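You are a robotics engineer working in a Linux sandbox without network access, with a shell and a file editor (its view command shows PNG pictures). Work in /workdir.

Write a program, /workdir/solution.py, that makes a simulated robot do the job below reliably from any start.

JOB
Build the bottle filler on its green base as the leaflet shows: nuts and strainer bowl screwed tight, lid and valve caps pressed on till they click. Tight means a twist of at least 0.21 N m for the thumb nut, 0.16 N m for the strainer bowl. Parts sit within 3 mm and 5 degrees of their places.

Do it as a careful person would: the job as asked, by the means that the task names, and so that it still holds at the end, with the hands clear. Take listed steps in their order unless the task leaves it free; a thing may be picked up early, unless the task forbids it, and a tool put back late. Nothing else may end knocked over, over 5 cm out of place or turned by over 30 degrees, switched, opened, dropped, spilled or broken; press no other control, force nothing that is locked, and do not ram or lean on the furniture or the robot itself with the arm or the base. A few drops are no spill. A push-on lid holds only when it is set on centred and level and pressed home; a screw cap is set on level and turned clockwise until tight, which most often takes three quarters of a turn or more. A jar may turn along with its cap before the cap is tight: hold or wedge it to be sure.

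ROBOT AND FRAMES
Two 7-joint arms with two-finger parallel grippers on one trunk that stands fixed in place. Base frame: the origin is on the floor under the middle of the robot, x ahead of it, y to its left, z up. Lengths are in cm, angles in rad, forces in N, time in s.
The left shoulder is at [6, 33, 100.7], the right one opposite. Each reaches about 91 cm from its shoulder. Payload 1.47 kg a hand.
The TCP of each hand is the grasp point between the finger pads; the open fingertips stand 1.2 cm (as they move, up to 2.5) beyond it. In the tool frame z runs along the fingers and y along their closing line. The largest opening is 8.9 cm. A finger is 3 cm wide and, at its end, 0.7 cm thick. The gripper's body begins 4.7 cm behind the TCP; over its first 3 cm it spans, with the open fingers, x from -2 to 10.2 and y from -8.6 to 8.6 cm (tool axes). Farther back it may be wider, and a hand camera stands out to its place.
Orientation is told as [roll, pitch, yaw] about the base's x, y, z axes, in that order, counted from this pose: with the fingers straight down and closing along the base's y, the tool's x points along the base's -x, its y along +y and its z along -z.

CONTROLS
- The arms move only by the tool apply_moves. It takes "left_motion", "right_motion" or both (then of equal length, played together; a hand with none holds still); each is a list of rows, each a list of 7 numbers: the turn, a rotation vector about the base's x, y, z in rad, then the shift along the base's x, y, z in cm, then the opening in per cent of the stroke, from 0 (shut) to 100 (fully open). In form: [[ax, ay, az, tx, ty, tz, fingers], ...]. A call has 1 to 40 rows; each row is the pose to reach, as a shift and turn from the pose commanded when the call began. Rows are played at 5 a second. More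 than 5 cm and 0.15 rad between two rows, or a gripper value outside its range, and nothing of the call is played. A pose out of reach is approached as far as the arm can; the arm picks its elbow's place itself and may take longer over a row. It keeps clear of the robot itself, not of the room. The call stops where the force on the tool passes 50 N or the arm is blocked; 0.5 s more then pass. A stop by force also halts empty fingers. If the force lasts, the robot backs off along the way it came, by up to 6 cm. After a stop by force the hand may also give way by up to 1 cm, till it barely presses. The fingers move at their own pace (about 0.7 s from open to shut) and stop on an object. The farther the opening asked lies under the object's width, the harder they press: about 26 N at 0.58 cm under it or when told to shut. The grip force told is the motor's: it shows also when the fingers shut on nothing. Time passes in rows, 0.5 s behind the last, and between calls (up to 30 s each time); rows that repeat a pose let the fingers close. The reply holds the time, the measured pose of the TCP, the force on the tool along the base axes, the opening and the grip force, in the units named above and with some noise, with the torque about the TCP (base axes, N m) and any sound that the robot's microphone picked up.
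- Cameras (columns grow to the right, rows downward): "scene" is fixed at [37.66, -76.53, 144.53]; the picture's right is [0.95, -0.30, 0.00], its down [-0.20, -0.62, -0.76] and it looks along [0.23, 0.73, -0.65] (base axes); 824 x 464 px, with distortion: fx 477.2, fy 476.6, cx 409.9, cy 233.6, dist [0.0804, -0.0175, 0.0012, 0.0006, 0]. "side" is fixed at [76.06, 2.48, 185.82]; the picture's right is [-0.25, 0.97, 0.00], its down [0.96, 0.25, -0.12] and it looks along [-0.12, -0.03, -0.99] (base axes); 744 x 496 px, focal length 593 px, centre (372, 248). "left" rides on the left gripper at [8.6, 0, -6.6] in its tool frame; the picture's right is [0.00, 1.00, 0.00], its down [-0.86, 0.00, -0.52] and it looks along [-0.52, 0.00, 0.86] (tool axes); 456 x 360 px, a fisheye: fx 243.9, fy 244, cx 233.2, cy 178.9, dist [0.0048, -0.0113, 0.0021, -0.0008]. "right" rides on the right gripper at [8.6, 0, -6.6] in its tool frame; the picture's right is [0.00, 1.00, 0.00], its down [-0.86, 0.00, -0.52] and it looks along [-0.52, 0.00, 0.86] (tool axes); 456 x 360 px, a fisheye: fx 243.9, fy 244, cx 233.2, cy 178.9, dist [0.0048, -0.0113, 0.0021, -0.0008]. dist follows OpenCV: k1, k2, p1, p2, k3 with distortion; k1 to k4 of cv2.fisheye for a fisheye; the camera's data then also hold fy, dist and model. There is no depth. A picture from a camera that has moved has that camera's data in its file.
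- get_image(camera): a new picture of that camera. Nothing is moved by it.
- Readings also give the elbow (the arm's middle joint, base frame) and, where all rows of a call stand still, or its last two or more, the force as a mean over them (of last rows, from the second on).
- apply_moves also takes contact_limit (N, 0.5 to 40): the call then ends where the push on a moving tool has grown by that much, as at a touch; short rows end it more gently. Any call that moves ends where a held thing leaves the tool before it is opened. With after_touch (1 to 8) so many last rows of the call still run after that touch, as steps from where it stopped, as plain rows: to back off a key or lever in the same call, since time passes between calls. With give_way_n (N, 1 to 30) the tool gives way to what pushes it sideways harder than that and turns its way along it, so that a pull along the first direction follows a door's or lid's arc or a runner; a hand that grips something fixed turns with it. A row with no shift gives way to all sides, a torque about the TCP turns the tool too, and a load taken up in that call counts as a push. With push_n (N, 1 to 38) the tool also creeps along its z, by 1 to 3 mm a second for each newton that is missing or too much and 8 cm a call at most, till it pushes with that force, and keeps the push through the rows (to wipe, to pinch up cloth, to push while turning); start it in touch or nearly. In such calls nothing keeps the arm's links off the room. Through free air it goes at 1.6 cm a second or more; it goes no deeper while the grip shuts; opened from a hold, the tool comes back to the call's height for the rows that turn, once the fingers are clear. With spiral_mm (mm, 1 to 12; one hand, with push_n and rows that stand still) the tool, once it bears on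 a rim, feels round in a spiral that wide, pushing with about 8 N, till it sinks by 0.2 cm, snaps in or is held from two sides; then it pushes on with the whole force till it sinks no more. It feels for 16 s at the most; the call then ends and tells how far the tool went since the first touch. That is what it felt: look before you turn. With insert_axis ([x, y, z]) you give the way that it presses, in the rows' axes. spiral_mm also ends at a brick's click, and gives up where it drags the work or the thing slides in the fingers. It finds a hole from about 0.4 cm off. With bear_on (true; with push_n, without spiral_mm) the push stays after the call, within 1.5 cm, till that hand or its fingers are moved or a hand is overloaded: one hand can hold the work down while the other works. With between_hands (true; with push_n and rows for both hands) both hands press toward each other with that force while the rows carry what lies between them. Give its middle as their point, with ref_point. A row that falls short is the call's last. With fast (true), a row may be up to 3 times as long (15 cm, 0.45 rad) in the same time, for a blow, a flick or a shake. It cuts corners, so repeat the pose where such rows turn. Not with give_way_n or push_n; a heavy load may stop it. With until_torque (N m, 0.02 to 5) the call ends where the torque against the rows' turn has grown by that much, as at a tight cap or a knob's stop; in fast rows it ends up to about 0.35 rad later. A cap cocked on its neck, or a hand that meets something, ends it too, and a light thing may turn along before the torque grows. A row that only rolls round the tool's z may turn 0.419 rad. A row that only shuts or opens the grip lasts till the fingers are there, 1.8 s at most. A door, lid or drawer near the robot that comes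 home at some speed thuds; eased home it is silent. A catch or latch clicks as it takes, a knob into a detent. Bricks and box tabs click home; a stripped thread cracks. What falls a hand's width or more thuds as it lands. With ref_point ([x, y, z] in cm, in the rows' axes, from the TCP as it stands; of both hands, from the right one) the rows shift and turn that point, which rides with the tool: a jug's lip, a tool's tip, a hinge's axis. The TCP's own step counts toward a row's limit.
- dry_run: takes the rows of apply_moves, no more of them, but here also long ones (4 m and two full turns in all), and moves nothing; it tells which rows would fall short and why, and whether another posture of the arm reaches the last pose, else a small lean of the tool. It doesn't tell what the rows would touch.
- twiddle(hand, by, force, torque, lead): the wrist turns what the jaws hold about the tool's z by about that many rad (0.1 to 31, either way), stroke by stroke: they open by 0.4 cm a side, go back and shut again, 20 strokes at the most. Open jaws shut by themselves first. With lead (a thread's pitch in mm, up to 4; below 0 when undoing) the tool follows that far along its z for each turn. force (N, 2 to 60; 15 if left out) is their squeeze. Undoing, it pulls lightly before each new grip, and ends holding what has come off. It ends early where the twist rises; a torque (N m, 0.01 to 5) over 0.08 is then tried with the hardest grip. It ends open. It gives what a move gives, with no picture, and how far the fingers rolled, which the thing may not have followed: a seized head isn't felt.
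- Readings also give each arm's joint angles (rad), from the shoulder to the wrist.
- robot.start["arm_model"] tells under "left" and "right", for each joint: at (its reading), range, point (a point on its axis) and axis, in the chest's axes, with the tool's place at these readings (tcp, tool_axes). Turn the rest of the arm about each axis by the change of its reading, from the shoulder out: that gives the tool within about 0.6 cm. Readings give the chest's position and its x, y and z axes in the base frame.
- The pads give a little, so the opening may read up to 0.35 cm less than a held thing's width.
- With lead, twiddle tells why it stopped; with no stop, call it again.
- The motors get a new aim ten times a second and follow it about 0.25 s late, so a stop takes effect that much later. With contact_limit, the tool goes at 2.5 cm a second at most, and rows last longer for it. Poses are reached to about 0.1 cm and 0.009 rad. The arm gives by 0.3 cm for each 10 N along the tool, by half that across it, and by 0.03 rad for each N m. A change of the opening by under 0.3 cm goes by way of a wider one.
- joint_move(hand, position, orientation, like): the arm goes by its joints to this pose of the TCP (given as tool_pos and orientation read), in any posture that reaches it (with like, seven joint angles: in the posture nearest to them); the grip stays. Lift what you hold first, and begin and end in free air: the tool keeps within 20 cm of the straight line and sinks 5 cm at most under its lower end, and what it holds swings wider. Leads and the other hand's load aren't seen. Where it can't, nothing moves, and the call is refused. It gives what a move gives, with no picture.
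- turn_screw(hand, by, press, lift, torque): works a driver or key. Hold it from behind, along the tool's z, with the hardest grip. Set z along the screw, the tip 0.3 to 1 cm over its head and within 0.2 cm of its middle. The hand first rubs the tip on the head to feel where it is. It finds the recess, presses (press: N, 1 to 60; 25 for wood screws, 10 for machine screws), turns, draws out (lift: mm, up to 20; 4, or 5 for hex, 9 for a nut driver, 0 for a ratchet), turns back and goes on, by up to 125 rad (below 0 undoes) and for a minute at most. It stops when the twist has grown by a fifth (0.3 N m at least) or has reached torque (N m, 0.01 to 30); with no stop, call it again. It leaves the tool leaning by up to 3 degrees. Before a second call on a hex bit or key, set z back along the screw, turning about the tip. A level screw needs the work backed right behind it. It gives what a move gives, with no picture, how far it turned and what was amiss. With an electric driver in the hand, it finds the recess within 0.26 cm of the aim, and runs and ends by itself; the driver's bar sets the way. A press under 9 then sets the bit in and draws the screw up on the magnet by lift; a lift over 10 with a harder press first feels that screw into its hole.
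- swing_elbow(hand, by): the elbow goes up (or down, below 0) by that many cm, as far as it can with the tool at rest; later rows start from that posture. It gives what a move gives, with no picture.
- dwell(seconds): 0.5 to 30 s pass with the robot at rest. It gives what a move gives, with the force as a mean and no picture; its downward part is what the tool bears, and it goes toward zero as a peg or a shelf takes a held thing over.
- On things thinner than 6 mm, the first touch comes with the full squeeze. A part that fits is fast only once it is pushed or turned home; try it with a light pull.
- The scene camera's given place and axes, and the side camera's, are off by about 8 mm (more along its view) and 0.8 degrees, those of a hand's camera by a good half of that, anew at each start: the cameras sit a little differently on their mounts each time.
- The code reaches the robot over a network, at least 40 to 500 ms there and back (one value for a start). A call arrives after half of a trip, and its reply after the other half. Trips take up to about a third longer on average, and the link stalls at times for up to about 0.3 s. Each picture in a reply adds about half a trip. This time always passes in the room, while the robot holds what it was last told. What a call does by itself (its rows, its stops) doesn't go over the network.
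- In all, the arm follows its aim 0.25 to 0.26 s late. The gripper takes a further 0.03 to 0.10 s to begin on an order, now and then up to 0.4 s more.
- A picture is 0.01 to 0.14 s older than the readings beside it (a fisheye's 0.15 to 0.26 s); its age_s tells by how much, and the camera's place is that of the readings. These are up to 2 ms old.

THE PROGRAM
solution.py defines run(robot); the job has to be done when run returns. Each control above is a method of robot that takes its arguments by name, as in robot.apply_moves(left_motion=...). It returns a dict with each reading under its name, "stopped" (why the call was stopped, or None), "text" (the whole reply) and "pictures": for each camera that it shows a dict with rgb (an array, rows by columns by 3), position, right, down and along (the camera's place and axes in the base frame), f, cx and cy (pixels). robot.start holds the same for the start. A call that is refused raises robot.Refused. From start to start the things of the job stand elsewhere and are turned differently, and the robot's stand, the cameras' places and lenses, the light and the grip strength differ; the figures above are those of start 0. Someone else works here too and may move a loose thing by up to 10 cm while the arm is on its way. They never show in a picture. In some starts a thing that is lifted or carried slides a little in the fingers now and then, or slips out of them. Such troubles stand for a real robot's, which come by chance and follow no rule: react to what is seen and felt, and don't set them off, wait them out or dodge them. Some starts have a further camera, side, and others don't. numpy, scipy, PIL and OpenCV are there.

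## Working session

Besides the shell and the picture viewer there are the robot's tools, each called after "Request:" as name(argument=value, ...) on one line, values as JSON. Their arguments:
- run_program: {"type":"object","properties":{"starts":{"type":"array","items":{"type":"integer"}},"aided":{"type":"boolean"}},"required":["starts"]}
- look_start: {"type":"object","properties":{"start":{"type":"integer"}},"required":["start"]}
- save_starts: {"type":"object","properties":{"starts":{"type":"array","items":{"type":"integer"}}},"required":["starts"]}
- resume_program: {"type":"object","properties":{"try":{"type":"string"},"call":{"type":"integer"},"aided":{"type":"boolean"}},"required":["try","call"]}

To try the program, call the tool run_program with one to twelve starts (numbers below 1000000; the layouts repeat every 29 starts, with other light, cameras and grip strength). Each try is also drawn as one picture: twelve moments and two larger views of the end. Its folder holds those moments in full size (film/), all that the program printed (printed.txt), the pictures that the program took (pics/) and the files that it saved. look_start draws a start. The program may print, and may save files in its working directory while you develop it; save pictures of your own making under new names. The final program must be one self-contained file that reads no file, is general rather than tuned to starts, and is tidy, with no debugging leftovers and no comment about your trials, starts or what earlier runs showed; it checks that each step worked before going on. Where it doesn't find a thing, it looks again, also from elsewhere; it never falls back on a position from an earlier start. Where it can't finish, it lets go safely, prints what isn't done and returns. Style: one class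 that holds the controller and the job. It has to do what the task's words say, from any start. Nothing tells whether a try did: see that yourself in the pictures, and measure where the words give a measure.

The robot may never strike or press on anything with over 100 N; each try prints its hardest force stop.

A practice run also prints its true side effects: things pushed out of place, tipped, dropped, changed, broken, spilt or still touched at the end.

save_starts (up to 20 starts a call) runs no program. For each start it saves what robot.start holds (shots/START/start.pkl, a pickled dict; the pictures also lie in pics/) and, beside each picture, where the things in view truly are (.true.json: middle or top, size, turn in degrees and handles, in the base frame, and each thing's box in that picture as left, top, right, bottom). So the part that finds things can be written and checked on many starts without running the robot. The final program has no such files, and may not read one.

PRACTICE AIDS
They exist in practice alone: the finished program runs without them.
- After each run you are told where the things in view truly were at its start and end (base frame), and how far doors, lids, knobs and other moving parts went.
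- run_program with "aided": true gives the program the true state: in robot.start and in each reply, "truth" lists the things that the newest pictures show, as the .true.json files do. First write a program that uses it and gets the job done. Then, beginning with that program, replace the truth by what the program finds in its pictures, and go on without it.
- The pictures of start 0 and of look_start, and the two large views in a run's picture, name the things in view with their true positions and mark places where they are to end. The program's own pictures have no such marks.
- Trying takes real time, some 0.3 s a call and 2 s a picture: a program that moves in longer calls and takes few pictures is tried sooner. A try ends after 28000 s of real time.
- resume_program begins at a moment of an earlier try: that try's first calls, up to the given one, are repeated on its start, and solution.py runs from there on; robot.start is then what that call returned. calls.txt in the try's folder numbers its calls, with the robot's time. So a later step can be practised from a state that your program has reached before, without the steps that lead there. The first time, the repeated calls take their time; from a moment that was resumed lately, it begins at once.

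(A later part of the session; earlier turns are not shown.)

```bash
cd /workdir; cat src/c_move.py
```

```text
    # ---------------------------------------------------------------- reach and clearance

    def spare_reach(self, hand, pose):
        """How much farther from the shoulder the arm could hold this pose."""
        wrist = pose[:3, 3] - 24.7 * pose[:3, 2] - self.shoulder[hand]
        along = wrist @ pose[:3, 2]
        return 64.9 - np.hypot(along, np.sqrt(wrist @ wrist - along ** 2) - 7.6)

    def within_reach(self, hand, pose, spare):
        inward = (self.shoulder[hand] - pose[:3, 3]) * (1, 1, 0)
        inward /= np.linalg.norm(inward)
        for _ in range(4):
            lack = spare - self.spare_reach(hand, pose)
            if lack <= 0:
                break
            pose = shifted(pose, inward * lack)
        return pose

    def gaps(self, pose, solids, points, skip=None):
        """The distances from a body at this pose to the bench and to each thing near it."""
        points, back = place(pose, points), inverse(pose)
        low, high = points.min(0) - 4, points.max(0) + 4
        gaps = [points[:, 2].min() - self.bench]
        for thing in self.things:
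            middle, half = place(thing.pose, thing.kind.middle), np.abs(thing.pose[:3, :3]) @ thing.kind.half
            if thing is skip or (middle + half < low).any() or (middle - half > high).any():
                continue
            local = place(inverse(thing.pose), points)
            local = local[(np.abs(local - thing.kind.middle) < thing.kind.half + 4).all(1)]
            if len(local):
                gaps.append(min(distance(thing.kind.solids, local).min(),
                                distance(solids, place(back @ thing.pose, thing.kind.skin)).min()))
        return np.array(gaps)

    def clearance(self, hand, pose, load=None):
        """How near the hand, and its load, would come to anything at this pose."""
        if load is None:
            return self.gaps(pose, *hand_shape(self.opening[hand])).min()
        thing = load.thing
        return min(self.gaps(pose, *hand_shape(thing.kind.width), thing).min(),
                   self.gaps(pose @ load.grip, thing.kind.solids, thing.kind.skin, thing).min())

    # ---------------------------------------------------------------- moving

    def call(self, control, **arguments):
        """Calls the robot and keeps track of what the hand holds."""
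        reply = self.reading = getattr(self.robot, control)(**arguments)
        self.snapped |= bool(re.search(r"heard:.*(snap|click)", reply["text"]))
        if self.held:
            hand, thing = self.held.hand, self.held.thing
            thing.pose = self.measured(hand) @ self.held.grip
            if "left the tool" in reply["text"] or reply[hand + "_grip_width"] < self.held.width - 0.5:
                self.lose_held()
        return reply

    def lose_held(self):
        held, self.held = self.held, None
        print("The", held.thing.kind.name, "slipped out of the fingers.")
        self.note("slipped", held.thing)
        held.thing.missed = Record(near=held.thing.pose[:2, 3], seats=[held.origin, held.seat])
        held.thing.pose, held.thing.trace = held.origin.pose, None
        self.lose_aim(held.hand)
        self.grip(held.hand, held.width + SPREAD)
        self.rise(held.hand, 4.0)

    @staticmethod
    def miss(thing):
        thing.missed = Record(near=thing.pose[:2, 3], seats=[new_seat(thing.pose, thing.sunk)])

    def lose_aim(self, hand):
        self.aim[hand], self.samples[hand] = self.measured(hand), 1

    def play(self, hand, poses, **options):
        """Plays the poses as rows. Says whether they were played to their end with nothing lost."""
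        for first in range(0, len(poses), 22):
            part, held = poses[first:first + 22], self.held
            rows = [[*step_to(self.aim[hand], pose).tolist(), 100 * self.opening[hand] / STROKE] for pose in part]
            reply = self.call("apply_moves", **{hand + "_motion": rows}, **options)
            if reply["stopped"] or "out of reach" in reply["text"] or held is not self.held:
                self.lose_aim(hand)
                return False
            self.aim[hand] = part[-1]
        return True

    def settle(self, hand, pose):
        """Comes to rest at a pose nearby, and learns from the reading what pose is really commanded."""
        if not self.play(hand, between(self.aim[hand], pose, 1.0) + [pose]):
            return False
        self.samples[hand] = min(self.samples[hand] + 1, 5)
        self.aim[hand] = stepped(pose, step_to(pose, self.measured(hand)) / self.samples[hand])
        return True

    def grip(self, hand, opening):
        self.opening[hand] = round(float(np.clip(opening, 0, STROKE)), 2)
        self.play(hand, [self.aim[hand]] * 2)

    def lower(self, hand, pose, force, pace=0.4):
        """Goes straight to the pose until it meets something. Says whether the way was free."""
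        return self.play(hand, between(self.aim[hand], pose, pace) + [pose], contact_limit=force)

    def rise(self, hand, by):
        """Goes straight up. Where the arm is too short for that, an empty hand leans; else it stops lower."""
        start = self.aim[hand]
        yaw, tilt, roll = tool_angles(start)
        goals = [tool_frame(start[:3, 3] + UP * by, yaw, tilt + lean, roll) for lean in range(0, 1 if self.held else 22, 3)]
        goals += [shifted(start, UP * less) for less in np.arange(by, 0, -0.2)]
        goal = next((goal for goal in goals if self.spare_reach(hand, goal) > 0.3), start)
        return self.play(hand, between(start, goal, 1.2) + [goal])

    def ways(self, hand, start, goal, spare, load):
        """Ways to the goal, as lists of corners, the cheapest first. Height costs more than a detour."""
        ways = [[]]
        for level in np.arange(min(start[2, 3], goal[2, 3]), self.bench + 44, 3.0):
            over = [shifted(pose, UP * max(0.0, level - pose[2, 3])) for pose in (start, goal)]
            ways += [over[:1], over[1:], over]
            for aside in ((-6, 0, 0), (-11, 0, 0), (-20, 0, 0), (6, 0, 0), (0, 7, 0), (0, -7, 0)):
                near = [shifted(pose, aside) for pose in over]
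                ways += [[over[0], near[0], over[1]], [over[0], near[1], over[1]], [over[0], *near, over[1]],
                         [near[0], over[1]], near]
        ways = [[start] + [self.within_reach(hand, pose, spare) for pose in way] + [goal] for way in ways]

        def cost(way):
            corners = np.array([pose[:3, 3] for pose in way])
            over_edge = load is not None and corners[:, 0].min() < min(start[0, 3], goal[0, 3], FRONT + 5)
            return (np.linalg.norm(np.diff(corners, axis=0), axis=1).sum() + corners[:, 2].max() + 0.5 * len(way)
                    + 100 * over_edge + 1000 * (corners[1:, 0].min() < 38))

        return sorted(ways, key=cost)

    def route(self, hand, start, goal, load):
        """The poses along a short way that is clear and within reach, or None."""
        spare = min(2.0, self.spare_reach(hand, start), self.spare_reach(hand, goal))
        ends = [(pose[:3, 3], self.clearance(hand, pose, load)) for pose in (start, goal)]
        known = {}

        def is_clear(pose, margin):
            needed = min([margin] + [gap - 0.25 + 0.25 * np.linalg.norm(pose[:3, 3] - at) for at, gap in ends])
            return self.clearance(hand, pose, load) > needed

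        def leg_is_clear(a, b, margin):
            key = a.tobytes(), b.tobytes(), margin
            if key not in known:
                poses = between(a, b, min(1.5, 1.5 * margin), 0.07)
                known[key] = all(is_clear(self.within_reach(hand, poses[index], spare), margin)
                                 for index in self.random.permutation(len(poses)))
            return known[key]

        ways = self.ways(hand, start, goal, spare, load)
        for margin in (3.0, 2.0, 1.0, 0.6)[load is None:]:
            for way in ways:
                legs = [(a, b) for a, b in zip(way, way[1:]) if not np.allclose(a, b)]
                if all(leg_is_clear(a, b, margin) for a, b in legs):
                    path = [start]
                    for a, b in legs:
                        for pose in between(a, b, 3.0 if load else 4.4):
                            path += between(path[-1], self.within_reach(hand, pose, spare), 4.8, 0.148)
                        path.append(path[-1])
                    return path[1:]
        return None

    def travel(self, hand, goal):
        """Takes the empty hand to the goal, rising first if it is hemmed in. Says whether it got there."""
        path = self.route(hand, self.aim[hand], goal, None)
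        if path is None and self.clearance(hand, self.aim[hand]) < 2 and self.rise(hand, 3.0):
            path = self.route(hand, self.aim[hand], goal, None)
        return path is not None and self.play(hand, path) and self.settle(hand, goal)

    def rest_pose(self, hand):
        return tool_frame(self.shoulder[hand] * (1, 1.2, 0) + (40, 0, self.bench + 27), 180)

    def park(self, hand):
        goal = self.rest_pose(hand)
        for _ in range(3):
            if np.linalg.norm(goal[:3, 3] - self.aim[hand][:3, 3]) < 3 or self.travel(hand, goal):
                return
            self.rise(hand, 3.0)
        raise RuntimeError(f"the {hand} hand can't get clear")

    def take_over(self, hand):
        """Clears the bench for one hand."""
        self.park(HANDS[1 - HANDS.index(hand)])

    # ---------------------------------------------------------------- looking about

    def look_at(self, hand, target, yaw=180, away=34.0, slant=26):
        """A picture of a point from the clear and reachable place that is nearest to a yaw and a tilt, or None."""
        options = [(turn, tilt) for turn in range(90, 271, 30) for tilt in (15, 25, 35, 45, 55)]
        for turn, tilt in sorted(options, key=lambda option: abs(option[0] - yaw) + 2 * abs(option[1] - slant)):
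            pose = tool_frame((0, 0, 0), turn, tilt)
            eye = pose @ self.mount[hand]
            pose = shifted(pose, target - place(eye, (0, -0.08 * away, away)))
            if self.spare_reach(hand, pose) > 2 and self.clearance(hand, pose) > 2.5 and self.travel(hand, pose):
                return self.look(hand)
        return None

    def sweep(self, yaw):
        """Pictures that cover the bench."""
        views = []
        for hand, side, targets in (("left", 1, ((62, 34), (77, 28), (78, 4), (60, 2))),
                                    ("right", -1, ((62, -40), (66, -22), (78, -6)))):
            self.take_over(hand)
            self.opening[hand] = STROKE
            views += [self.look_at(hand, np.array([x, y, self.bench]), 180 + side * (yaw - 180)) for x, y in targets]
        return [view for view in views if view]

    def search(self, views, wanted, fallen=False):
        """Finds things in the views, and sweeps the bench from other sides for those that don't show."""
        for yaw in (None, 120, 240, 180):
            if yaw:
                views[:] = self.sweep(yaw)
            lacking = [sort.name for sort, count in wanted if not self.find(views, sort, count, fallen)]
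            if not lacking:
                return
        raise RuntimeError("can't find the " + ", ".join(lacking))

    def fill_rack(self):
        rack = self.all_of(RACK)[0]
        self.things += [new_thing(sort, rack.pose @ frame(at), sunk) for sort, at, sunk in RACK_SLOTS]

    def survey(self):
        """Calibrates the cameras and finds everything on the bench."""
        for hand in HANDS:
            self.call("joint_move", hand=hand, position=self.rest_pose(hand)[:3, 3].tolist(),
                      orientation=[0, 0, np.pi], like=[0, 0, 0, 1.7, 0, 1.7, 0])
            self.lose_aim(hand)
        views = self.sweep(180)
        self.search(views, [(BASE, 1), (RACK, 1)])
        self.base = self.all_of(BASE)[0]
        self.fill_rack()
        close = []
        for hand, side in (("right", -1), ("left", 1)):
            self.take_over(hand)
            for x, y, z, yaw, tilt in ((0, 11, 16, -90, 30), (0, 7, 13, -10, 25), (-4.5, 7, 14, 60, 0),
                                       (-6.5, 5, 16, 120, -20)):
                if self.travel(hand, tool_frame(place(self.base.pose, (x, side * y, z)), 180 + side * yaw, tilt)):
                    close.append(self.look(hand))
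        self.calibrate(views + close)
        for hand in HANDS:
            self.aim[hand] = shifted(self.aim[hand], self.arm_error[hand])
        self.things = [self.base]
        self.search(views, [(LEAFLET, 1), (RACK, 1)])
        self.fill_rack()
        self.search(views, LOOSE)

    def take_stock(self, view):
        """Marks the loose things that this view doesn't show where they were."""
        for thing in self.things:
            if not thing.built and not thing.missed:
                share = self.colour_share(view, thing, thing.pose)
                if share is not None and share < 0.2 and self.confirm([view], thing) is None:
                    self.note("missed", thing, share)
                    self.miss(thing)

    def confirm(self, views, thing, needed=0.45):
        """The pose of a thing near where it is thought to be, if the views bear it out."""
        result = self.fit_standing(views, thing)
        shares = [self.colour_share(view, thing, result.pose) for view in views]
        share = max((share for share in shares if share is not None), default=1.0)
        self.note("confirm", thing, result, share)
        return result.pose if result.agree > (needed if share > 0.4 else 0.68) else None

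    def try_seats(self, views, thing):
        """Looks whether a missed thing stands in one of the seats where it may be."""
        for seat in thing.missed.seats:
            pose = self.confirm(views, new_thing(thing.kind, shifted(seat.pose, -seat.drop * UP)), 0.6)
            if pose is not None:
                thing.pose, thing.sunk, thing.missed = pose, seat.depth + seat.drop, None
                return

    def find_missed(self):
        """Looks for the things that aren't where they were: round about, then over the whole bench."""
        while any(thing.missed for thing in self.things):
            thing = next(thing for thing in self.things if thing.missed)
            x, y = thing.missed.near
            hand = "left" if y > 0 else "right"
            self.take_over(hand)
            self.opening[hand] = STROKE
            target = np.array([max(x, FRONT + 6), y, self.bench + 2])
            views = [view for view in (self.look_at(hand, target, yaw, 30.0) for yaw in (120, 180, 240)) if view]
            for view in views:
                self.take_stock(view)
            for other in self.things:
                if other.missed:
                    self.try_seats(views, other)
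            if thing.missed:
                known = sum(not other.missed for other in self.all_of(thing.kind))
                self.search(views, [(thing.kind, known + 1)], fallen=True)
            self.note("found", thing)
```

```bash
cd /workdir; cat src/d_job.py
```

```text
    # ---------------------------------------------------------------- choosing grasps

    @staticmethod
    def grasps(thing, seat):
        """Tool poses in the thing's frame that suit how it rests now and how it is to rest, each with a cost."""
        sort, leans = thing.kind, (lean_of(thing.pose), lean_of(seat.pose))
        if max(leans) < 45:
            return [(grasp_frame(sort.width, sort.hold_above, tilt), (tilt / 16) ** 2) for tilt in seat.tilts]
        end, low = (frame((0, 0, sort.height), (180, 0, 0)), 0.3) if max(leans) > 135 else (np.eye(4), sort.pinch)
        return [(end @ grasp_frame(sort.width, low, tilt, sideways=True), 0.0) for tilt in (80, 72, 65, 58, -30)]

    @staticmethod
    def headroom(thing, pose, tool):
        """How far the open hand has to rise until its fingertips are clear of the thing's top."""
        tips = place(tool, hand_shape(thing.kind.width + SPREAD)[1])[:, 2].min()
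        return place(pose, thing.kind.skin)[:, 2].max() - tips + 1.0

    def stance_cost(self, hand, thing, pose, grasp, depth):
        """How awkward it is for the open hand to stand round the thing at this pose and to rise from there."""
        tool, before = pose @ grasp, thing.pose
        yaw, _, roll = tool_angles(tool)
        spare = min(self.spare_reach(hand, shifted(tool, UP * up)) for up in (0, depth + 0.8))
        if abs(yaw - 180) > 130 or abs(roll) > 6 or spare < 0.5:
            return np.inf
        rise = max(depth + 0.8, self.headroom(thing, pose, tool))
        spare = min(spare, self.spare_reach(hand, shifted(tool, UP * rise)))
        cost = 0.5 * max(0.0, 3 - spare) ** 2 + abs(yaw - 180) / 300
        thing.pose = pose
        for share in (0, 0.35, 0.7, 1):
            gaps = self.gaps(shifted(tool, UP * rise * share), *hand_shape(thing.kind.width + SPREAD))
            cost += (np.maximum(0, 1.8 - gaps) ** 2).sum() / (1 + 3 * share) if gaps.min() > 0.1 else np.inf
            if np.isinf(cost):
                break
        thing.pose = before
        return cost

    def can_carry(self, plan):
        start = shifted(plan.thing.pose, UP * (plan.thing.sunk + 1.5)) @ plan.grasp
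        goal = shifted(plan.seat.pose @ plan.turn, UP * (plan.seat.depth + 0.8)) @ plan.grasp
        load = Record(thing=plan.thing, grip=inverse(plan.grasp))
        return self.route(plan.hand, self.within_reach(plan.hand, start, 0.3), goal, load) is not None

    def plan(self, thing, seat, whim=0.0):
        """The cheapest way to take the thing and put it in the seat, or None. A whim varies the choice."""
        sort, options = thing.kind, []
        yaws = np.arange(0, 360, 10) if sort.turns is None else np.unique((90 + np.array(sort.turns + (180,))) % 360)
        turn = (yaws[None] - yaws[:, None]) % 360

        def first_sound(limit):
            options.sort(key=lambda option: option.cost)
            while options and options[0].cost < limit:
                option = options.pop(0)
                if self.can_carry(option):
                    return option
            return None

        for grasp, price in self.grasps(thing, seat):
            best = first_sound(price + 4)
            if best:
                return best
            grasps = [frame(turn=(0, 0, yaw)) @ grasp for yaw in yaws]
            for hand in seat.hands:
                take = np.array([self.stance_cost(hand, thing, thing.pose, each, thing.sunk) for each in grasps])
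                if np.isinf(take.min()):
                    continue
                put = np.array([self.stance_cost(hand, thing, seat.pose, each, seat.depth) for each in grasps])
                cost = take[:, None] + put + np.minimum(turn, 360 - turn) / 300 + price
                cost += whim * (self.random.random() + self.random.random((len(yaws), 1)) + self.random.random(len(yaws)))
                if sort.turns is not None:
                    cost[~np.isin(turn, sort.turns)] = np.inf
                i, k = np.unravel_index(cost.argmin(), cost.shape)
                options.append(Record(thing=thing, hand=hand, grasp=grasps[i], seat=seat, cost=cost[i, k],
                                      turn=frame(turn=(0, 0, turn[i, k]))))
        return first_sound(np.inf)

    def free_spots(self, thing, hand, rest):
        """Places on the bench, well apart, with room for the thing resting so. Those come first that are
        near, and that this hand reaches from straight above."""
        spots, chosen = [], []
        for x in np.arange(FRONT + 6, FRONT + 16, 3.0):
            for y in np.arange(-52, 48, 2.5):
                pose = frame((x, y, self.bench)) @ rest
                room = min(self.gaps(pose, thing.kind.solids, thing.kind.skin, thing)[1:], default=5.0)
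                spare = self.spare_reach(hand, tool_frame((x, y, self.bench + 8), 180))
                if room > 3.5 and (x < 62 or abs(y) > 24):
                    away = np.linalg.norm(pose[:2, 3] - thing.pose[:2, 3])
                    spots.append((away + 30 * max(0.0, 5 - room) + 100 * (spare < 4), pose))
        for _, pose in sorted(spots, key=lambda spot: spot[0]):
            if all(np.linalg.norm(pose[:2, 3] - other[:2, 3]) > 7 for other in chosen):
                chosen.append(pose)
        return chosen

    def better_seats(self, thing, hand):
        """Where a thing can go that can't be built in from where it is: upright if it can be, else lying
        across the bench, from where it can be stood up."""
        sort, lean = thing.kind, lean_of(thing.pose)
        if sort is SPOUT:
            for slot in self.all_of(RACK)[0].pose @ [frame(at) for part, at, _ in RACK_SLOTS if part is SPOUT]:
                if all(np.linalg.norm(other.pose[:3, 3] - slot[:3, 3]) > 2 for other in self.all_of(SPOUT)):
                    yield new_seat(slot, 6.0)
        elif lean < 135:
            yield from (new_seat(spot) for spot in self.free_spots(thing, hand, np.eye(4)))
        if lean > 45:
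            for yaw in (90, -90):
                rest = frame(turn=(0, 0, yaw)) @ resting(sort, sort.leans[1])
                yield from (new_seat(spot) for spot in self.free_spots(thing, hand, rest)[:4])

    # ---------------------------------------------------------------- taking and putting

    def pick(self, plan):
        """Looks at the thing from above, grips it and lifts it. Says whether the hand holds it."""
        hand, thing, sort = plan.hand, plan.thing, plan.thing.kind
        expected = thing.pose
        above = UP * max(3.0, self.headroom(thing, expected, expected @ plan.grasp))
        self.take_over(hand)
        self.opening[hand] = round(sort.width + SPREAD, 2)
        if not self.travel(hand, self.within_reach(hand, shifted(expected @ plan.grasp, above), 0.5)):
            return False
        view = self.look(hand)
        self.take_stock(view)
        pose = None if thing.missed else self.confirm([view], thing)
        if pose is None:
            self.miss(thing)
            return False
        thing.pose = pose
        self.note("pick", hand, thing)
        if any(other.missed for other in self.things) or np.abs(step_to(expected, thing.pose)[3:]).max() > 1.0:
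            return False
        pose = thing.pose @ plan.grasp
        if not (self.settle(hand, self.within_reach(hand, shifted(pose, above), 0.3)) and self.lower(hand, pose, 8, 0.5)):
            self.rise(hand, above[2])
            return False
        self.settle(hand, pose)
        self.grip(hand, sort.width - 0.9)
        width = self.reading[hand + "_grip_width"]
        if abs(width - sort.width + 0.1) > 0.35:
            self.note("bad width", width)
            self.grip(hand, sort.width + SPREAD)
            self.rise(hand, above[2])
            return False
        view = self.look(hand)
        _, turn, _, x, _, z = step_to(np.eye(4), inverse(self.tool(view)) @ pose)
        grip = nudge([x, 0, z, 0, turn, 0]) @ inverse(plan.grasp)
        self.held = Record(thing=thing, hand=hand, grip=grip, width=width, seat=plan.seat,
                           origin=new_seat(thing.pose, thing.sunk))
        thing.pose = self.tool(view) @ grip
        seen = self.fit_held(view)
        self.note("gripped", width, self.reading[hand + "_finger_force"], thing, seen)
        thing.trace = self.traced(view, thing, seen.pose)
        self.rise(hand, thing.sunk + 1.5)
        thing.sunk = 0.0
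        return self.held is not None

    def fit_held(self, view, slide=0.0):
        """Fits the held thing, which can only slide and turn between the pads, near this much lower down."""
        thing, tool = self.held.thing, self.tool(view)
        axes = tool @ frame((0, 0, fingertip(thing.kind.width) - 0.7))
        doubt = np.array([0.35, 0.02, 0.3, 0, 0.12, 0] if slide else [0.2, 0.02, 0.25, 0, 0.04, 0])
        return self.fit([view], thing, doubt, axes, shifted(tool @ self.held.grip, -slide * UP), loyal=0.08)

    def check_grip(self):
        """Measures how the thing sits in the fingers now. Says whether that is as before."""
        held = self.held
        view = self.look(held.hand)
        result = self.fit_held(view)
        if result.agree < 0.68:
            slid = max((self.fit_held(view, slide) for slide in np.arange(0.01, 3.2, 0.4)), key=lambda fit: fit.agree)
            result = slid if slid.agree > result.agree + 0.08 else result
        grip = inverse(self.tool(view)) @ result.pose
        change = step_to(held.grip, grip)
        self.note("held", held.thing, self.reading[held.hand + "_grip_width"], change * (57, 57, 57, 1, 1, 1), result.agree)
        if result.agree < 0.4 or (np.linalg.norm(change[3:]) < 0.2 and np.linalg.norm(change[:3]) < 0.04):
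            return True
        held.grip, held.thing.pose = grip, result.pose
        return False

    def carry(self, hand, pose):
        """Carries the held thing to a pose. It may slide on the way, so the grip is checked before each
        narrow stretch, and those are gone by feel. Says whether it got there."""
        path = None
        for _ in range(9):
            if not self.check_grip() or path is None:
                path = self.route(hand, self.aim[hand], pose @ inverse(self.held.grip), self.held)
            done = False
            if path:
                near = np.array([self.clearance(hand, step, self.held) < 2.5 for step in [self.aim[hand]] + path])
                narrow = near[:-1] | near[1:]
                head = np.append(narrow, False).argmin()
                tail = head + np.append(narrow[head:], True).argmax()
                done = self.play(hand, path[:head], contact_limit=6) and self.play(hand, path[head:tail])
                path = path[tail:]
            if done and not path:
                return True
            if not done:
                path = None
                if not self.held or not self.rise(hand, 1.5):
                    break
        return False

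    def misfit(self, seat):
        """How high the held thing stands over its seat, and, if one end is caught, the way to the low end."""
        self.check_grip()
        pose = self.held.thing.pose
        caught = seat.tray and lean_of(pose) > 1.5
        return pose[2, 3] - seat.pose[2, 3], pose[:3, 2] * (1, 1, 0) / np.linalg.norm(pose[:2, 2]) if caught else None

    def put(self, plan):
        """Carries the held thing to its seat and sets it in, feeling for the way if it meets a rim."""
        hand, seat, thing = plan.hand, plan.seat, plan.thing
        goal, self.held.seat, self.snapped = seat.pose @ plan.turn, seat, False

        def tool_at(height):
            return shifted(goal, UP * height) @ inverse(self.held.grip)

        if not (self.carry(hand, shifted(goal, UP * (seat.depth + 0.8))) and self.settle(hand, self.aim[hand])):
            return False
        for _ in range(4):
            self.check_grip()
            if not self.settle(hand, tool_at(seat.depth + 0.5)):
                return False
            self.lower(hand, tool_at(-0.6), 5, 0.2)
            if not self.held:
                return False
            self.note("down", thing, step_to(goal, thing.pose) * (57, 57, 57, 1, 1, 1), self.reading[hand + "_wrist_force"])
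            height, low_end = self.misfit(seat)
            if height > seat.slack and low_end is None:
                self.play(hand, [self.aim[hand]] * 2, push_n=8, spiral_mm=5, insert_axis=[0, 0, -1])
                self.lose_aim(hand)
                if not self.held:
                    return False
                self.note("felt", thing, step_to(goal, thing.pose) * (57, 57, 57, 1, 1, 1), self.reading[hand + "_wrist_force"])
                height, low_end = self.misfit(seat)
                if height <= seat.slack:
                    self.settle(hand, stepped(self.aim[hand], step_to(self.aim[hand], tool_at(max(height, 0))) / 2))
            if height <= seat.slack and low_end is None:
                return self.held is not None
            if low_end is not None:
                goal = shifted(goal, 0.15 * low_end)
            if not self.rise(hand, seat.depth + 0.8 - height):
                return False
        return False

    def let_go(self, plan):
        """Opens the hand and lifts it clear. Says whether a picture then shows the thing in its seat."""
        hand, thing, seat = plan.hand, plan.thing, plan.seat
        self.held, thing.trace, thing.sunk = None, None, seat.depth
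        thing.pose = shifted(seat.pose, (thing.pose[:3, 3] - seat.pose[:3, 3]) * (0.5, 0.5, 0))
        self.grip(hand, thing.kind.width + SPREAD)
        self.rise(hand, max(3.0, self.headroom(thing, thing.pose, self.aim[hand])))
        self.settle(hand, self.aim[hand])
        thing.pose = shifted(thing.pose, -seat.drop * UP)
        view = self.look(hand)
        turning = 0.01 * (thing.kind.turns is not None or lean_of(seat.pose) > 45)
        level = self.fit([view], thing, np.array([0.12, 0.12, 0, 0, 0, turning]))
        free = self.fit([view], thing, np.array([0.2, 0.2, 0.2, 0.02, 0.02, turning]), start=level.pose)
        self.note("placed", thing, level, free, seat.pose)
        if level.agree < 0.45:
            self.miss(thing)
            return False
        caught = seat.tray and lean_of(free.pose) > 1.6 and free.agree > level.agree + 0.15
        thing.pose = free.pose if caught else level.pose
        return not caught

    def put_away(self, plan):
        """Sets a thing that didn't go into its seat down again, resting as it was taken."""
        thing = plan.thing
        for seat in self.better_seats(thing, plan.hand):
            for yaw in sorted(thing.kind.turns or range(0, 360, 30), key=lambda yaw: min(yaw, 360 - yaw)):
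                other = Record(thing=thing, hand=plan.hand, seat=seat, turn=frame(turn=(0, 0, yaw)))
                grasp = other.turn @ inverse(self.held.grip)
                if self.stance_cost(plan.hand, thing, seat.pose, grasp, seat.depth) < np.inf:
                    if self.put(other):
                        self.let_go(other)
                    if not self.held:
                        return
                    break
        raise RuntimeError("can't set the " + thing.kind.name + " down")

    def carry_out(self, plan):
        """Moves a thing as planned. Says whether it then stands in its seat."""
        self.note("plan", plan.hand, plan.thing, plan.thing.pose @ plan.grasp, plan.seat.pose @ plan.turn @ plan.grasp, plan.cost)
        if not self.pick(plan):
            return False
        if not self.put(plan):
            if self.held:
                self.put_away(plan)
            return False
        self.checkpoint(plan=plan)
        fast = plan.seat.fasten is None or plan.seat.fasten(plan)
        return not plan.thing.missed and self.let_go(plan) and fast

    def rearrange(self, thing, hand, whim):
        """Moves a thing to a handier place. Says whether it then stands upright there."""
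        plan = next(filter(None, (self.plan(thing, seat, whim) for seat in self.better_seats(thing, hand))), None)
        if plan is None:
            raise RuntimeError("can't get hold of the " + thing.kind.name)
        return self.carry_out(plan) and lean_of(thing.pose) < 45

    def install(self, sort, seat):
        """Takes a loose thing of this sort and builds it in. Once one is chosen, it stays with that one."""
        self.find_missed()
        loose = self.all_of(sort, built=False)
        for attempt in range(8):
            plans = [self.plan(thing, seat, 0.5 * attempt) for thing in loose]
            plan = min(filter(None, plans), key=lambda plan: plan.cost, default=None)
            if plan and self.carry_out(plan):
                plan.thing.built = True
                return
            loose = [plan.thing if plan else min(loose, key=lambda thing: thing.pose[0, 3])]
            if not plan:
                self.rearrange(loose[0], seat.hands[0], 0.5 * attempt)
            self.find_missed()
        raise RuntimeError("can't fit the " + sort.name)

    # ---------------------------------------------------------------- fastening

    def twiddle(self, hand, by, pitch, **options):
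        """Turns what is between the jaws along its thread. Says how far, and whether the twist stopped it."""
        text = self.call("twiddle", hand=hand, by=by, force=20, lead=10 * pitch * np.sign(by), **options)["text"]
        self.lose_aim(hand)
        self.note("twiddle", self.measured(hand), self.reading[hand + "_grip_width"])
        rolled = re.search(r"rolled: *(-?[\d.]+)", text)
        return abs(float(rolled.group(1))) if rolled else 0.0, "rose to the torque" in text

    def screw_tight(self, torque, pitch, thread, plan):
        """Turns the held part down its thread. Says whether it went all the way and then took the torque
        twice running. If not, it is undone again."""
        hand, thing = plan.hand, plan.thing
        bottom = np.array([*thing.pose[:2, 3], plan.seat.pose[2, 3] + plan.grasp[2, 3]])
        self.held, travel, stops = None, 0.0, 0
        self.grip(hand, thing.kind.width + SPREAD)
        while stops < 2 and travel < 1.8 * thread:
            self.settle(hand, tool_frame(bottom + UP * max(0.0, thread - travel), tool_angles(self.aim[hand])[0]))
            rolled, stopped = self.twiddle(hand, 14, pitch, torque=torque)
            stops = (stops if rolled < 1.5 else 0) + stopped
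            travel += pitch * max(rolled, 0.0 if stopped else 4.0) / (2 * np.pi)
        tight = stops == 2 and travel > 0.75 * thread
        if not tight:
            self.twiddle(hand, -min(31.0, 2 * np.pi * travel / pitch + 3), pitch)
            self.grip(hand, thing.kind.width + SPREAD)
        self.settle(hand, tool_frame(self.aim[hand][:3, 3], 180))
        return tight

    def press_home(self, plan):
        """Presses the held part down, harder each time. Says whether it was heard to snap on."""
        for force in (12, 20, 30):
            if self.held and not self.snapped:
                self.lower(plan.hand, shifted(self.aim[plan.hand], -0.7 * UP), force, 0.1)
                self.note("pressed", plan.thing, self.reading[plan.hand + "_wrist_force"], self.reading[plan.hand + "_finger_force"])
        return self.snapped

    # ---------------------------------------------------------------- the job

    def built_at(self, sort, y):
        """The built thing of this sort that is nearest to this place along the base."""
        at = place(self.base.pose, (0, y, 0))
        return min(self.all_of(sort, built=True), key=lambda thing: np.linalg.norm(thing.pose[:2, 3] - at[:2]))

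    def toward_plan(self, pose, y):
        """The pose drawn a little toward its place on the base, so that the play of the parts doesn't add up."""
        return shifted(pose, (place(self.base.pose, (0, y, 0)) - pose[:3, 3]) * (0.35, 0.35, 0))

    def add(self, sort, holder, y, offset, z, depth, **options):
        """Builds a part in at this place along the base: at an offset and a height on its holder."""
        self.install(sort, new_seat(self.toward_plan(self.built_at(holder, y).pose @ frame((0, offset, z)), y),
                                    depth, **options))

    def fetch_nuts(self):
        """Brings the nuts to the front while the way over the base is still open."""
        for nut, hand in zip(sorted(self.all_of(NUT), key=lambda nut: -nut.pose[1, 3]), HANDS):
            for attempt in range(6):
                self.find_missed()
                if self.rearrange(nut, hand, 0.5 * attempt):
                    break

    def add_manifold(self):
        left, right = (place(self.toward_plan(self.built_at(COLUMN, y).pose, y), (0, 0, 13)) for y in SOCKETS.values())
        yaw = np.degrees(np.arctan2(right[0] - left[0], left[1] - right[1]))
        self.install(MANIFOLD, new_seat(frame((left + right) / 2, (0, 0, yaw)), 4.0))

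    def steps(self):
        """The job in the leaflet's order: what is to be done, and how."""
        middle = STATIONS[1]
        yield "survey", self.survey
        yield "drip pan", partial(self.add, PAN, BASE, middle, middle, PLATE, 0.55, slack=0.3, tray=True)
        yield "bottle nest", partial(self.add, NEST, PAN, middle, 0, 0.4, 1.4, tray=True)
        for y in STATIONS:
            yield "bottle", partial(self.add, BOTTLE, NEST, y, y - middle, 0.4, 2.4)
        yield "fetching the nuts", self.fetch_nuts
        for y in SOCKETS.values():
            yield "column", partial(self.add, COLUMN, BASE, y, y, PLATE, 3.2)
        yield "manifold", self.add_manifold
        for hand, y in SOCKETS.items():
            yield "thumb nut", partial(self.add, NUT, COLUMN, y, 0, 15.55, 1.45, hands=[hand], tilts=[0], slack=1.2,
                                       fasten=partial(self.screw_tight, 0.3, 0.125, 0.76))
        yield "strainer bowl", partial(self.add, BOWL, MANIFOLD, INLET, INLET, 2.55, 1.25, hands=["left"], tilts=[0],
                                       slack=0.95, fasten=partial(self.screw_tight, 0.24, 0.2, 0.6))
        yield "strainer", partial(self.add, STRAINER, BOWL, INLET, 0, 3.3, 2.6, slack=0.8, drop=1.35)
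        yield "lid", partial(self.add, LID, BOWL, INLET, 0, 5.1, 0.9, slack=0.55, fasten=self.press_home)
        for y in STATIONS[::-1]:
            yield "spout", partial(self.add, SPOUT, MANIFOLD, y, y, 2.55 - 6.0, 6.0)
        for y in STATIONS[::-1]:
            yield "valve cap", partial(self.add, CAP, SPOUT, y, 0, 7.4, 1.2, slack=0.6, fasten=self.press_home)
        yield "last look", self.inspect

    def inspect(self):
        """Looks the finished filler over from the front. Parts that other parts hide were checked as they went in."""
        views = []
        for hand, y in (("left", 6), ("right", -6)):
            self.take_over(hand)
            self.opening[hand] = STROKE
            views.append(self.look_at(hand, place(self.base.pose, (0, y, 12)), 180, 28.0, 55))
        views = [view for view in views if view]
        for thing in self.things:
            if thing.kind.width:
                result = self.fit(views, thing, np.array([0.1, 0.1, 0.1, 0, 0, 0]))
                self.note("inspected", thing, result)
                if result.count > 40 and result.agree < 0.4:
                    print("The", thing.kind.name, "doesn't show in its place.")

    def withdraw(self):
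        """Sets down what is still held, and takes the hands clear."""
        if self.held:
            hand, thing = self.held.hand, self.held.thing
            self.lower(hand, shifted(self.aim[hand], UP * (self.bench - 0.5 - thing.pose[2, 3])), 4)
            self.held = None
            self.grip(hand, thing.kind.width + SPREAD)
        for hand in HANDS:
            self.park(hand)

    def work(self):
        """Does the job. Where it can't finish, it lets go safely and prints what isn't done."""
        steps = list(self.steps())
        try:
            for _, step in steps[self.done:]:
                step()
                self.done += 1
                self.checkpoint()
            print("Done: the bottle filler is built.")
        except Exception as trouble:
            self.note("Trace", __import__("traceback").format_exc()[-500:])
            print(f"Not done ({trouble}):", ", ".join(name for name, _ in steps[self.done:]))
        try:
            self.withdraw()
        except Exception as trouble:
            print(f"Not done ({trouble}): taking the hands clear")


def run(robot):
    BottleFiller(robot).work()
```

```bash
cd /workdir; cat src/z_dev.py; cat sh.py ed.py dev.py mock.py; ls runs; df -h /workdir | tail -1
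```

```text
# ---- development only
import pickle, base64, time as _time, warnings; warnings.simplefilter("ignore")
np.set_printoptions(suppress=True, precision=2, linewidth=220)
QUIET = {"candidate", "view"}
def _show(x):
    if isinstance(x, Record):
        if hasattr(x, "kind"): return "%s %s%s" % (x.kind.name, _show(x.pose), _true(x))
        return "[%s agree %.2f n %d%s]" % (_show(x.pose), x.agree, x.count, " col %.2f shown %.2f" % (x.colour, x.shown) if hasattr(x, "colour") else "")
    if isinstance(x, np.ndarray) and x.shape == (4, 4):
        if x[2, 2] < -0.3: return "%s ytr %s" % (x[:3, 3], np.round(tool_angles(x), 1))
        return "%s rpy %s" % (x[:3, 3], np.round(Rotation.from_matrix(x[:3, :3]).as_euler("xyz", degrees=True), 1))
    if isinstance(x, float): return "%.2f" % x
    return str(x)
TRUTH = {"now": [], "all": {}}
NAMES = {'sample bottle': 'bottle', 'filler column': 'column', 'filling spout': 'spout'}
def _true(x):
    c = place(x.pose, (0, 0, x.kind.height / 2))
    ts = [t for t in TRUTH["now"] if NAMES.get(t["name"], t["name"]) == x.kind.name]
    if not ts: return ""
    t = min(ts, key=lambda t: np.linalg.norm(c - t["centre"]))
    d = t["centre"] - c
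    return " {T%s y%.0f t%s}" % (d, t["yaw"] + 90, t.get("tilt")) if np.linalg.norm(d) < 12 else ""
def print(*a):
    import builtins
    with open("log.txt", "a") as f: builtins.print(*a, file=f)
    if str(a[0]).startswith(("The", "Trace", "cpu", "Not", "Done")): builtins.print(*a)
if "geo" in globals(): del print
def _note(self, *a):
    if a[0] not in QUIET: print("#%d" % getattr(self.robot, "n", 0), "%.0fs" % (self.reading or {}).get("time_s", 0), *[_show(x) for x in a])
BottleFiller.note = _note
KINDS = {k.name: k for k in (BASE, LEAFLET, RACK, PAN, NEST, BOTTLE, COLUMN, MANIFOLD, NUT, BOWL, STRAINER, LID, SPOUT, CAP)}
class Spy:
    def __init__(s, r, n=0): s.r = r; s.n = n; s.start = s.last = r.start; s.Refused = r.Refused
    def __getattr__(s, name):
        f = getattr(s.r, name)
        def g(**k):
            s.n += 1
            out = f(**k)
            if name == "get_image" and out.get("truth") is not None:
                t = out["truth"]; TRUTH["now"] = t["things"] if isinstance(t, dict) else t
                with open("truth.pkl", "ab") as ff: pickle.dump((s.n, TRUTH["now"]), ff)
            if name == "get_image":
                h = k["camera"]
                with open("views.pkl", "ab") as ff: pickle.dump((s.n, [s.last[h + x] for x in ("_tool_pos", "_orientation", "_grip_width")]), ff)
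            else:
                s.last = out
                with open("arms.pkl", "ab") as ff: pickle.dump((s.n, {k: v for k, v in out.items() if k not in ("pictures", "truth")}), ff)
                extra = [l for l in out["text"].split("\n") if not l.startswith(("left", "right", "chest", "time_s"))]
                if extra: print("#%d   > %s" % (s.n, " | ".join(extra)))
            return out
        return g
class _P(pickle.Pickler):
    def persistent_id(s, o):
        if isinstance(o, Record) and hasattr(o, "hold_above"): return o.name
        if isinstance(o, BottleFiller): return "self"
        if type(o).__name__ == "method": return "method " + o.__name__
class _U(pickle.Unpickler):
    def persistent_load(s, n): return getattr(s.j, n[7:]) if n.startswith("method ") else KINDS[n]
def _checkpoint(self, **extra):
    d = {k: v for k, v in self.__dict__.items() if k not in ("robot", "reading", "views")}
    d["dev"] = extra
    if hasattr(self.robot, "n"):
        try:
            with open("state_%04d.pkl" % self.robot.n, "wb") as f: _P(f).dump(d)
        except Exception as e: print("Trace checkpoint", e)
BottleFiller.checkpoint = _checkpoint
def _upto(self, n):
    for _, step in list(self.steps())[self.done:n]:
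        step(); self.done += 1; self.checkpoint()
BottleFiller.upto = _upto
def restore(robot, blob):
    import io
    j = BottleFiller.__new__(BottleFiller)
    u = _U(io.BytesIO(blob)); u.j = j; j.__dict__.update(u.load()); j.robot = robot; j.reading = robot.start
    return j
RESUME = None
FRESH = "j.work()"
def run(robot):
    if RESUME:
        j = restore(Spy(robot, RESUME[0]), base64.b64decode(RESUME[1]))
        code = RESUME[2]
    else:
        j = BottleFiller(Spy(robot)); code = FRESH
    try:
        exec(code, {**globals(), "j": j})
    except Exception:
        import traceback; print("Trace " + traceback.format_exc()[-600:]); j.checkpoint()
    print("cpu", _time.process_time(), "sim", j.reading["time_s"], "calls", j.robot.n)
import sys,re
# compact view of a log: sh.py dir [regex] [from] [to]
d=sys.argv[1]; pat=sys.argv[2] if len(sys.argv)>2 else '.'; a=int(sys.argv[3]) if len(sys.argv)>3 else 0; b=int(sys.argv[4]) if len(sys.argv)>4 else 10**9
import glob
for f in sorted(glob.glob('/workdir/runs/'+d+'/log.txt')):
  print('==',f.split('/')[-2])
  n=0
  for l in open(f):
    m=re.match(r'#(\d+)',l); n=int(m.group(1)) if m else n
    if not(a<=n<=b) or not re.search(pat,l): continue
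    l=l.rstrip().replace('the force on the tool changed by as much as was asked; the commanded pose now lies on the row\'s line, as far along as the tool got','TOUCH').replace('np.float64','')
    l=re.sub(r' rpy \[ *-?0\. +-?0\. +(\S+) *\]',r' y\1',l); l=re.sub(r' +',' ',l).replace('[ ','[').replace(' ]',']').replace(' rpy ',' ').replace(' agree ',' a')
    l=re.sub(r'(\.\d\d)\d+',r'\1',l)
    print(l[:300])
def sub(p,a,b,n=1):
    p='/workdir/src/'+p; s=open(p).read(); assert s.count(a)>=1,(p,a); assert n is None or s.count(a)==n,(p,a,s.count(a)); open(p,'w').write(s.replace(a,b))
def between(p,a,b,new):
    p='/workdir/src/'+p; s=open(p).read(); i=s.index(a); k=s.index(b,i) if b else len(s); open(p,'w').write(s[:i]+new+s[k:])
import glob,time,sys,json,pickle
import geo
exec(''.join(open(f).read() for f in sorted(glob.glob('/workdir/src/[a-z]_*.py'))))
np.set_printoptions(suppress=True,precision=2,linewidth=200)
def mk(s=0):
    return BottleFiller(Record(start=geo.start(s),Refused=RuntimeError))
MOUNT0=np.array([[0,-.8556,-.5177,8.6],[1,0,0,0],[0,-.5177,.8556,-6.6],[0,0,0,1.]]); MOUNT0[:3,:3]=Rotation.from_matrix(MOUNT0[:3,:3]).as_matrix()
def F(j,f,opening=8.9):
    """a view from a picture file alone"""
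    pic=geo.load(f); return j.make_view('left' if 'left' in f else 'right',pic,j.camera_pose(pic)@inverse(MOUNT0),opening)
def stream(f):
    out={}
    with open(f,'rb') as f:
        while True:
            try: n,t=pickle.load(f); out[n]=t
            except EOFError: return out
def overlay(j,v,things,s=2,crop=None,gain=1.4,label=''):
    im=cv2.resize(np.clip(v.lens['rgb'][:,:,::-1]*float(gain),0,255).astype(np.uint8),None,fx=s,fy=s,interpolation=cv2.INTER_CUBIC)
    for t in things:
        e=j.visible_edges(v,t,t.pose)
        for u in j.project(v,place(t.pose,e[:,:3])): cv2.circle(im,tuple(np.round(((u+.5)*s-.5)*16).astype(int).tolist()),13,(0,255,0) if t.kind.colour in('red','orange') else (255,0,255),-1,cv2.LINE_AA,4)
    if crop:
        u=((j.project(v,place(things[0].pose,things[0].kind.solids[0,:3]))+.5)*s)
        im=cv2.getRectSubPix(im,(crop,crop),(float(u[0]),float(u[1])))
    cv2.putText(im,label,(3,12),0,.45,(0,255,255),1)
    return im
def sheet(ims,out='v/a.png',cols=2):
    ims=list(ims)
    while len(ims)%cols: ims.append(ims[0]*0)
    cv2.imwrite(out,np.vstack([np.hstack(ims[i:i+cols]) for i in range(0,len(ims),cols)]))
import io
def rundir(run,s=None): return sorted(glob.glob(f'/workdir/runs/{run:03d}_'+('*' if s is None else f'start{s}')))[0]
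def state(d,call=None):
    fs=sorted(glob.glob(d+'/state_*.pkl'))
    f=[f for f in fs if call is None or int(f[-8:-4])<=call]
    f=f[-1] if f else fs[0]
    j=restore(Record(start=None,Refused=RuntimeError),open(f,'rb').read())
    for t in j.things:
        t.kind=KINDS[t.kind.name]
    if hasattr(j,'mount_error'): j.mount={h:MOUNT0@j.mount_error[h] for h in HANDS}; j.snapped=False
    return j
def picfile(d,call):
    calls=[int(l.split()[0]) for l in open(d+'/calls.txt') if 'get_image' in l]
    fs=[f for f in sorted(glob.glob(d+'/pics/*.png')) if '/000_' not in f]
    return fs[calls.index(call)-(len(calls)-len(fs))]
def P(j,d,call,opening=8.9):
    import os
    f=picfile(d,call)
    if not os.path.exists(d+'/views.pkl'): return F(j,f,opening)
    p,o,w=stream(d+'/views.pkl')[call]
    return j.make_view('left' if 'left' in f else 'right',geo.load(f),tool_frame(p,*np.degrees(o)[::-1]),w)
"""kinematic dry run of the planner on the worlds of runs: mock.py RUNGLOB..."""
from ev import *
import dev
class Fake:
    Refused=RuntimeError
    def __init__(s,j): s.j=j; s.pose={h:j.rest_pose(h) for h in HANDS}; s.t=0; s.open={h:8.9 for h in HANDS}
    def reply(s):
        r={'stopped':None,'text':'rolled: 0.1 rose to the torque','time_s':s.t}
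        for h in HANDS:
            y,t,ro=np.radians(tool_angles(s.pose[h])); r[h+'_orientation']=[ro,t,y]; r[h+'_tool_pos']=s.pose[h][:3,3]
            r[h+'_grip_width']=s.open[h]; r[h+'_finger_force']=0; r[h+'_wrist_force']=r[h+'_torque']=[0,0,0]
        return r
    def apply_moves(s,left_motion=None,right_motion=None,**o):
        h='left' if left_motion else 'right'; rows=np.array(left_motion or right_motion)
        d=np.diff(np.vstack([np.zeros(7),rows]),axis=0)
        assert np.linalg.norm(d[:,3:6],axis=1).max()<=5
        ps=[s.pose[h]]+[stepped(s.pose[h],r[:6]) for r in rows]
        assert max(np.linalg.norm(step_to(a,b)[:3]) for a,b in zip(ps,ps[1:]))<=.15
        sp=min(s.j.spare_reach(h,p) for p in ps)
        if sp<0.2: print('  SPARE',sp)
        s.pose[h]=ps[-1]; s.t+=.2*len(rows)+.8
        if o.get('contact_limit')==5 and (len(rows)==1 or np.allclose(rows[-1],rows[-2])): s.pose[h]=shifted(ps[-1],UP*.6); s.j.touch=True
        o=rows[-1,6]*.089
        s.open[h]=o+.9 if s.j.held or abs(o-s.open[h]+.9+SPREAD)<.05 or (abs(o+.9-s.open[h])<.05) else o
        r=s.reply()
        if s.j.__dict__.pop('touch',0): r['stopped']='touch'
        return r
    def twiddle(s,**k): return s.reply()
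class Mock(BottleFiller):
    def look(s,h): return Record(at=s.measured(h))
    def tool(s,v): return v.at
    def take_stock(s,v): pass
    def confirm(s,v,t,needed=0): return t.pose
    def fit(s,v,t,doubt,axes=None,start=None,loyal=0): return Record(pose=t.pose if start is None else start,agree=1,count=1)
    def traced(s,*a): return None
    def press_home(s,p): return True
    def screw_tight(s,*a): return True
    def checkpoint(s,**k):
        b=io.BytesIO(); dev._P(b).dump(k); restore(Record(start=0),b.getvalue())
    def note(s,*a):
        if a[0]=='plan': print('%4.0f'%s.robot.t,a[1],a[2].kind.name,a[2].pose[:2,3].round(0),'take',tool_angles(a[3])[:2].round(0),'put',tool_angles(a[4])[:2].round(0),'cost %.1f'%a[5],end=' ')
        if a[0]=='placed': print('->',a[1].pose[:3,3].round(0),'cpu %.1f'%(time.process_time()-s.t0),s.info); s.t0=time.process_time(); s.info=''
    def route(s,h,a,g,load):
        p=super().route(h,a,g,load)
        if p is None: print('(no route%s)'%(' PLANNED' if load is None or load is s.held else ''),end=' ')
        elif s.held:
            P=np.array([(q@s.held.grip)[:3,3] for q in p]); s.info='len %.0f maxz %.0f minx %.0f gap %.1f'%(np.linalg.norm(np.diff(P,axis=0),axis=1).sum(),P[:,2].max()-74,P[:,0].min(),min(s.clearance(h,q,load) for q in p[3:-4] or p))
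        return p
def world(d):
    j=state(d,51); j.__class__=Mock; j.arm_error={h:np.zeros(3) for h in HANDS}
    j.robot=Fake(j); j.reading=j.robot.reply(); j.aim=dict(j.robot.pose); j.done=1; j.t0=time.process_time(); j.info=''
    return j
def go(d):
    import contextlib
    b=io.StringIO()
    with contextlib.redirect_stdout(b):
        j=world(d); print('START',d[-12:])
        try: j.upto(21)
        except Exception:
            import traceback; print(traceback.format_exc())
    return b.getvalue()
if __name__=='__main__':
    with Pool(2) as p:
        for m in p.imap(go,[d for a in sys.argv[1:] for d in sorted(glob.glob('/workdir/runs/'+a))]): print(m,flush=True)
002_start1
004_start4
005_start4
006_start4
007_start4
008_start1
009_start0
009_start12
009_start19
009_start20
009_start22
009_start3
009_start6
009_start9
010_start1
011_start0
012_start0
013_start0
013_start2
013_start3
013_start4
013_start5
013_start6
013_start7
013_start8
014_start0
015_start0
015_start10
015_start2
015_start7
016_start1
016_start10
016_start11
016_start13
016_start14
016_start15
017_start16
017_start17
017_start18
017_start21
018_start17
019_start21
019_start23
019_start24
019_start25
020_start25
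021_start25
/dev/vda        252G  1.8G   80G   3% /
```

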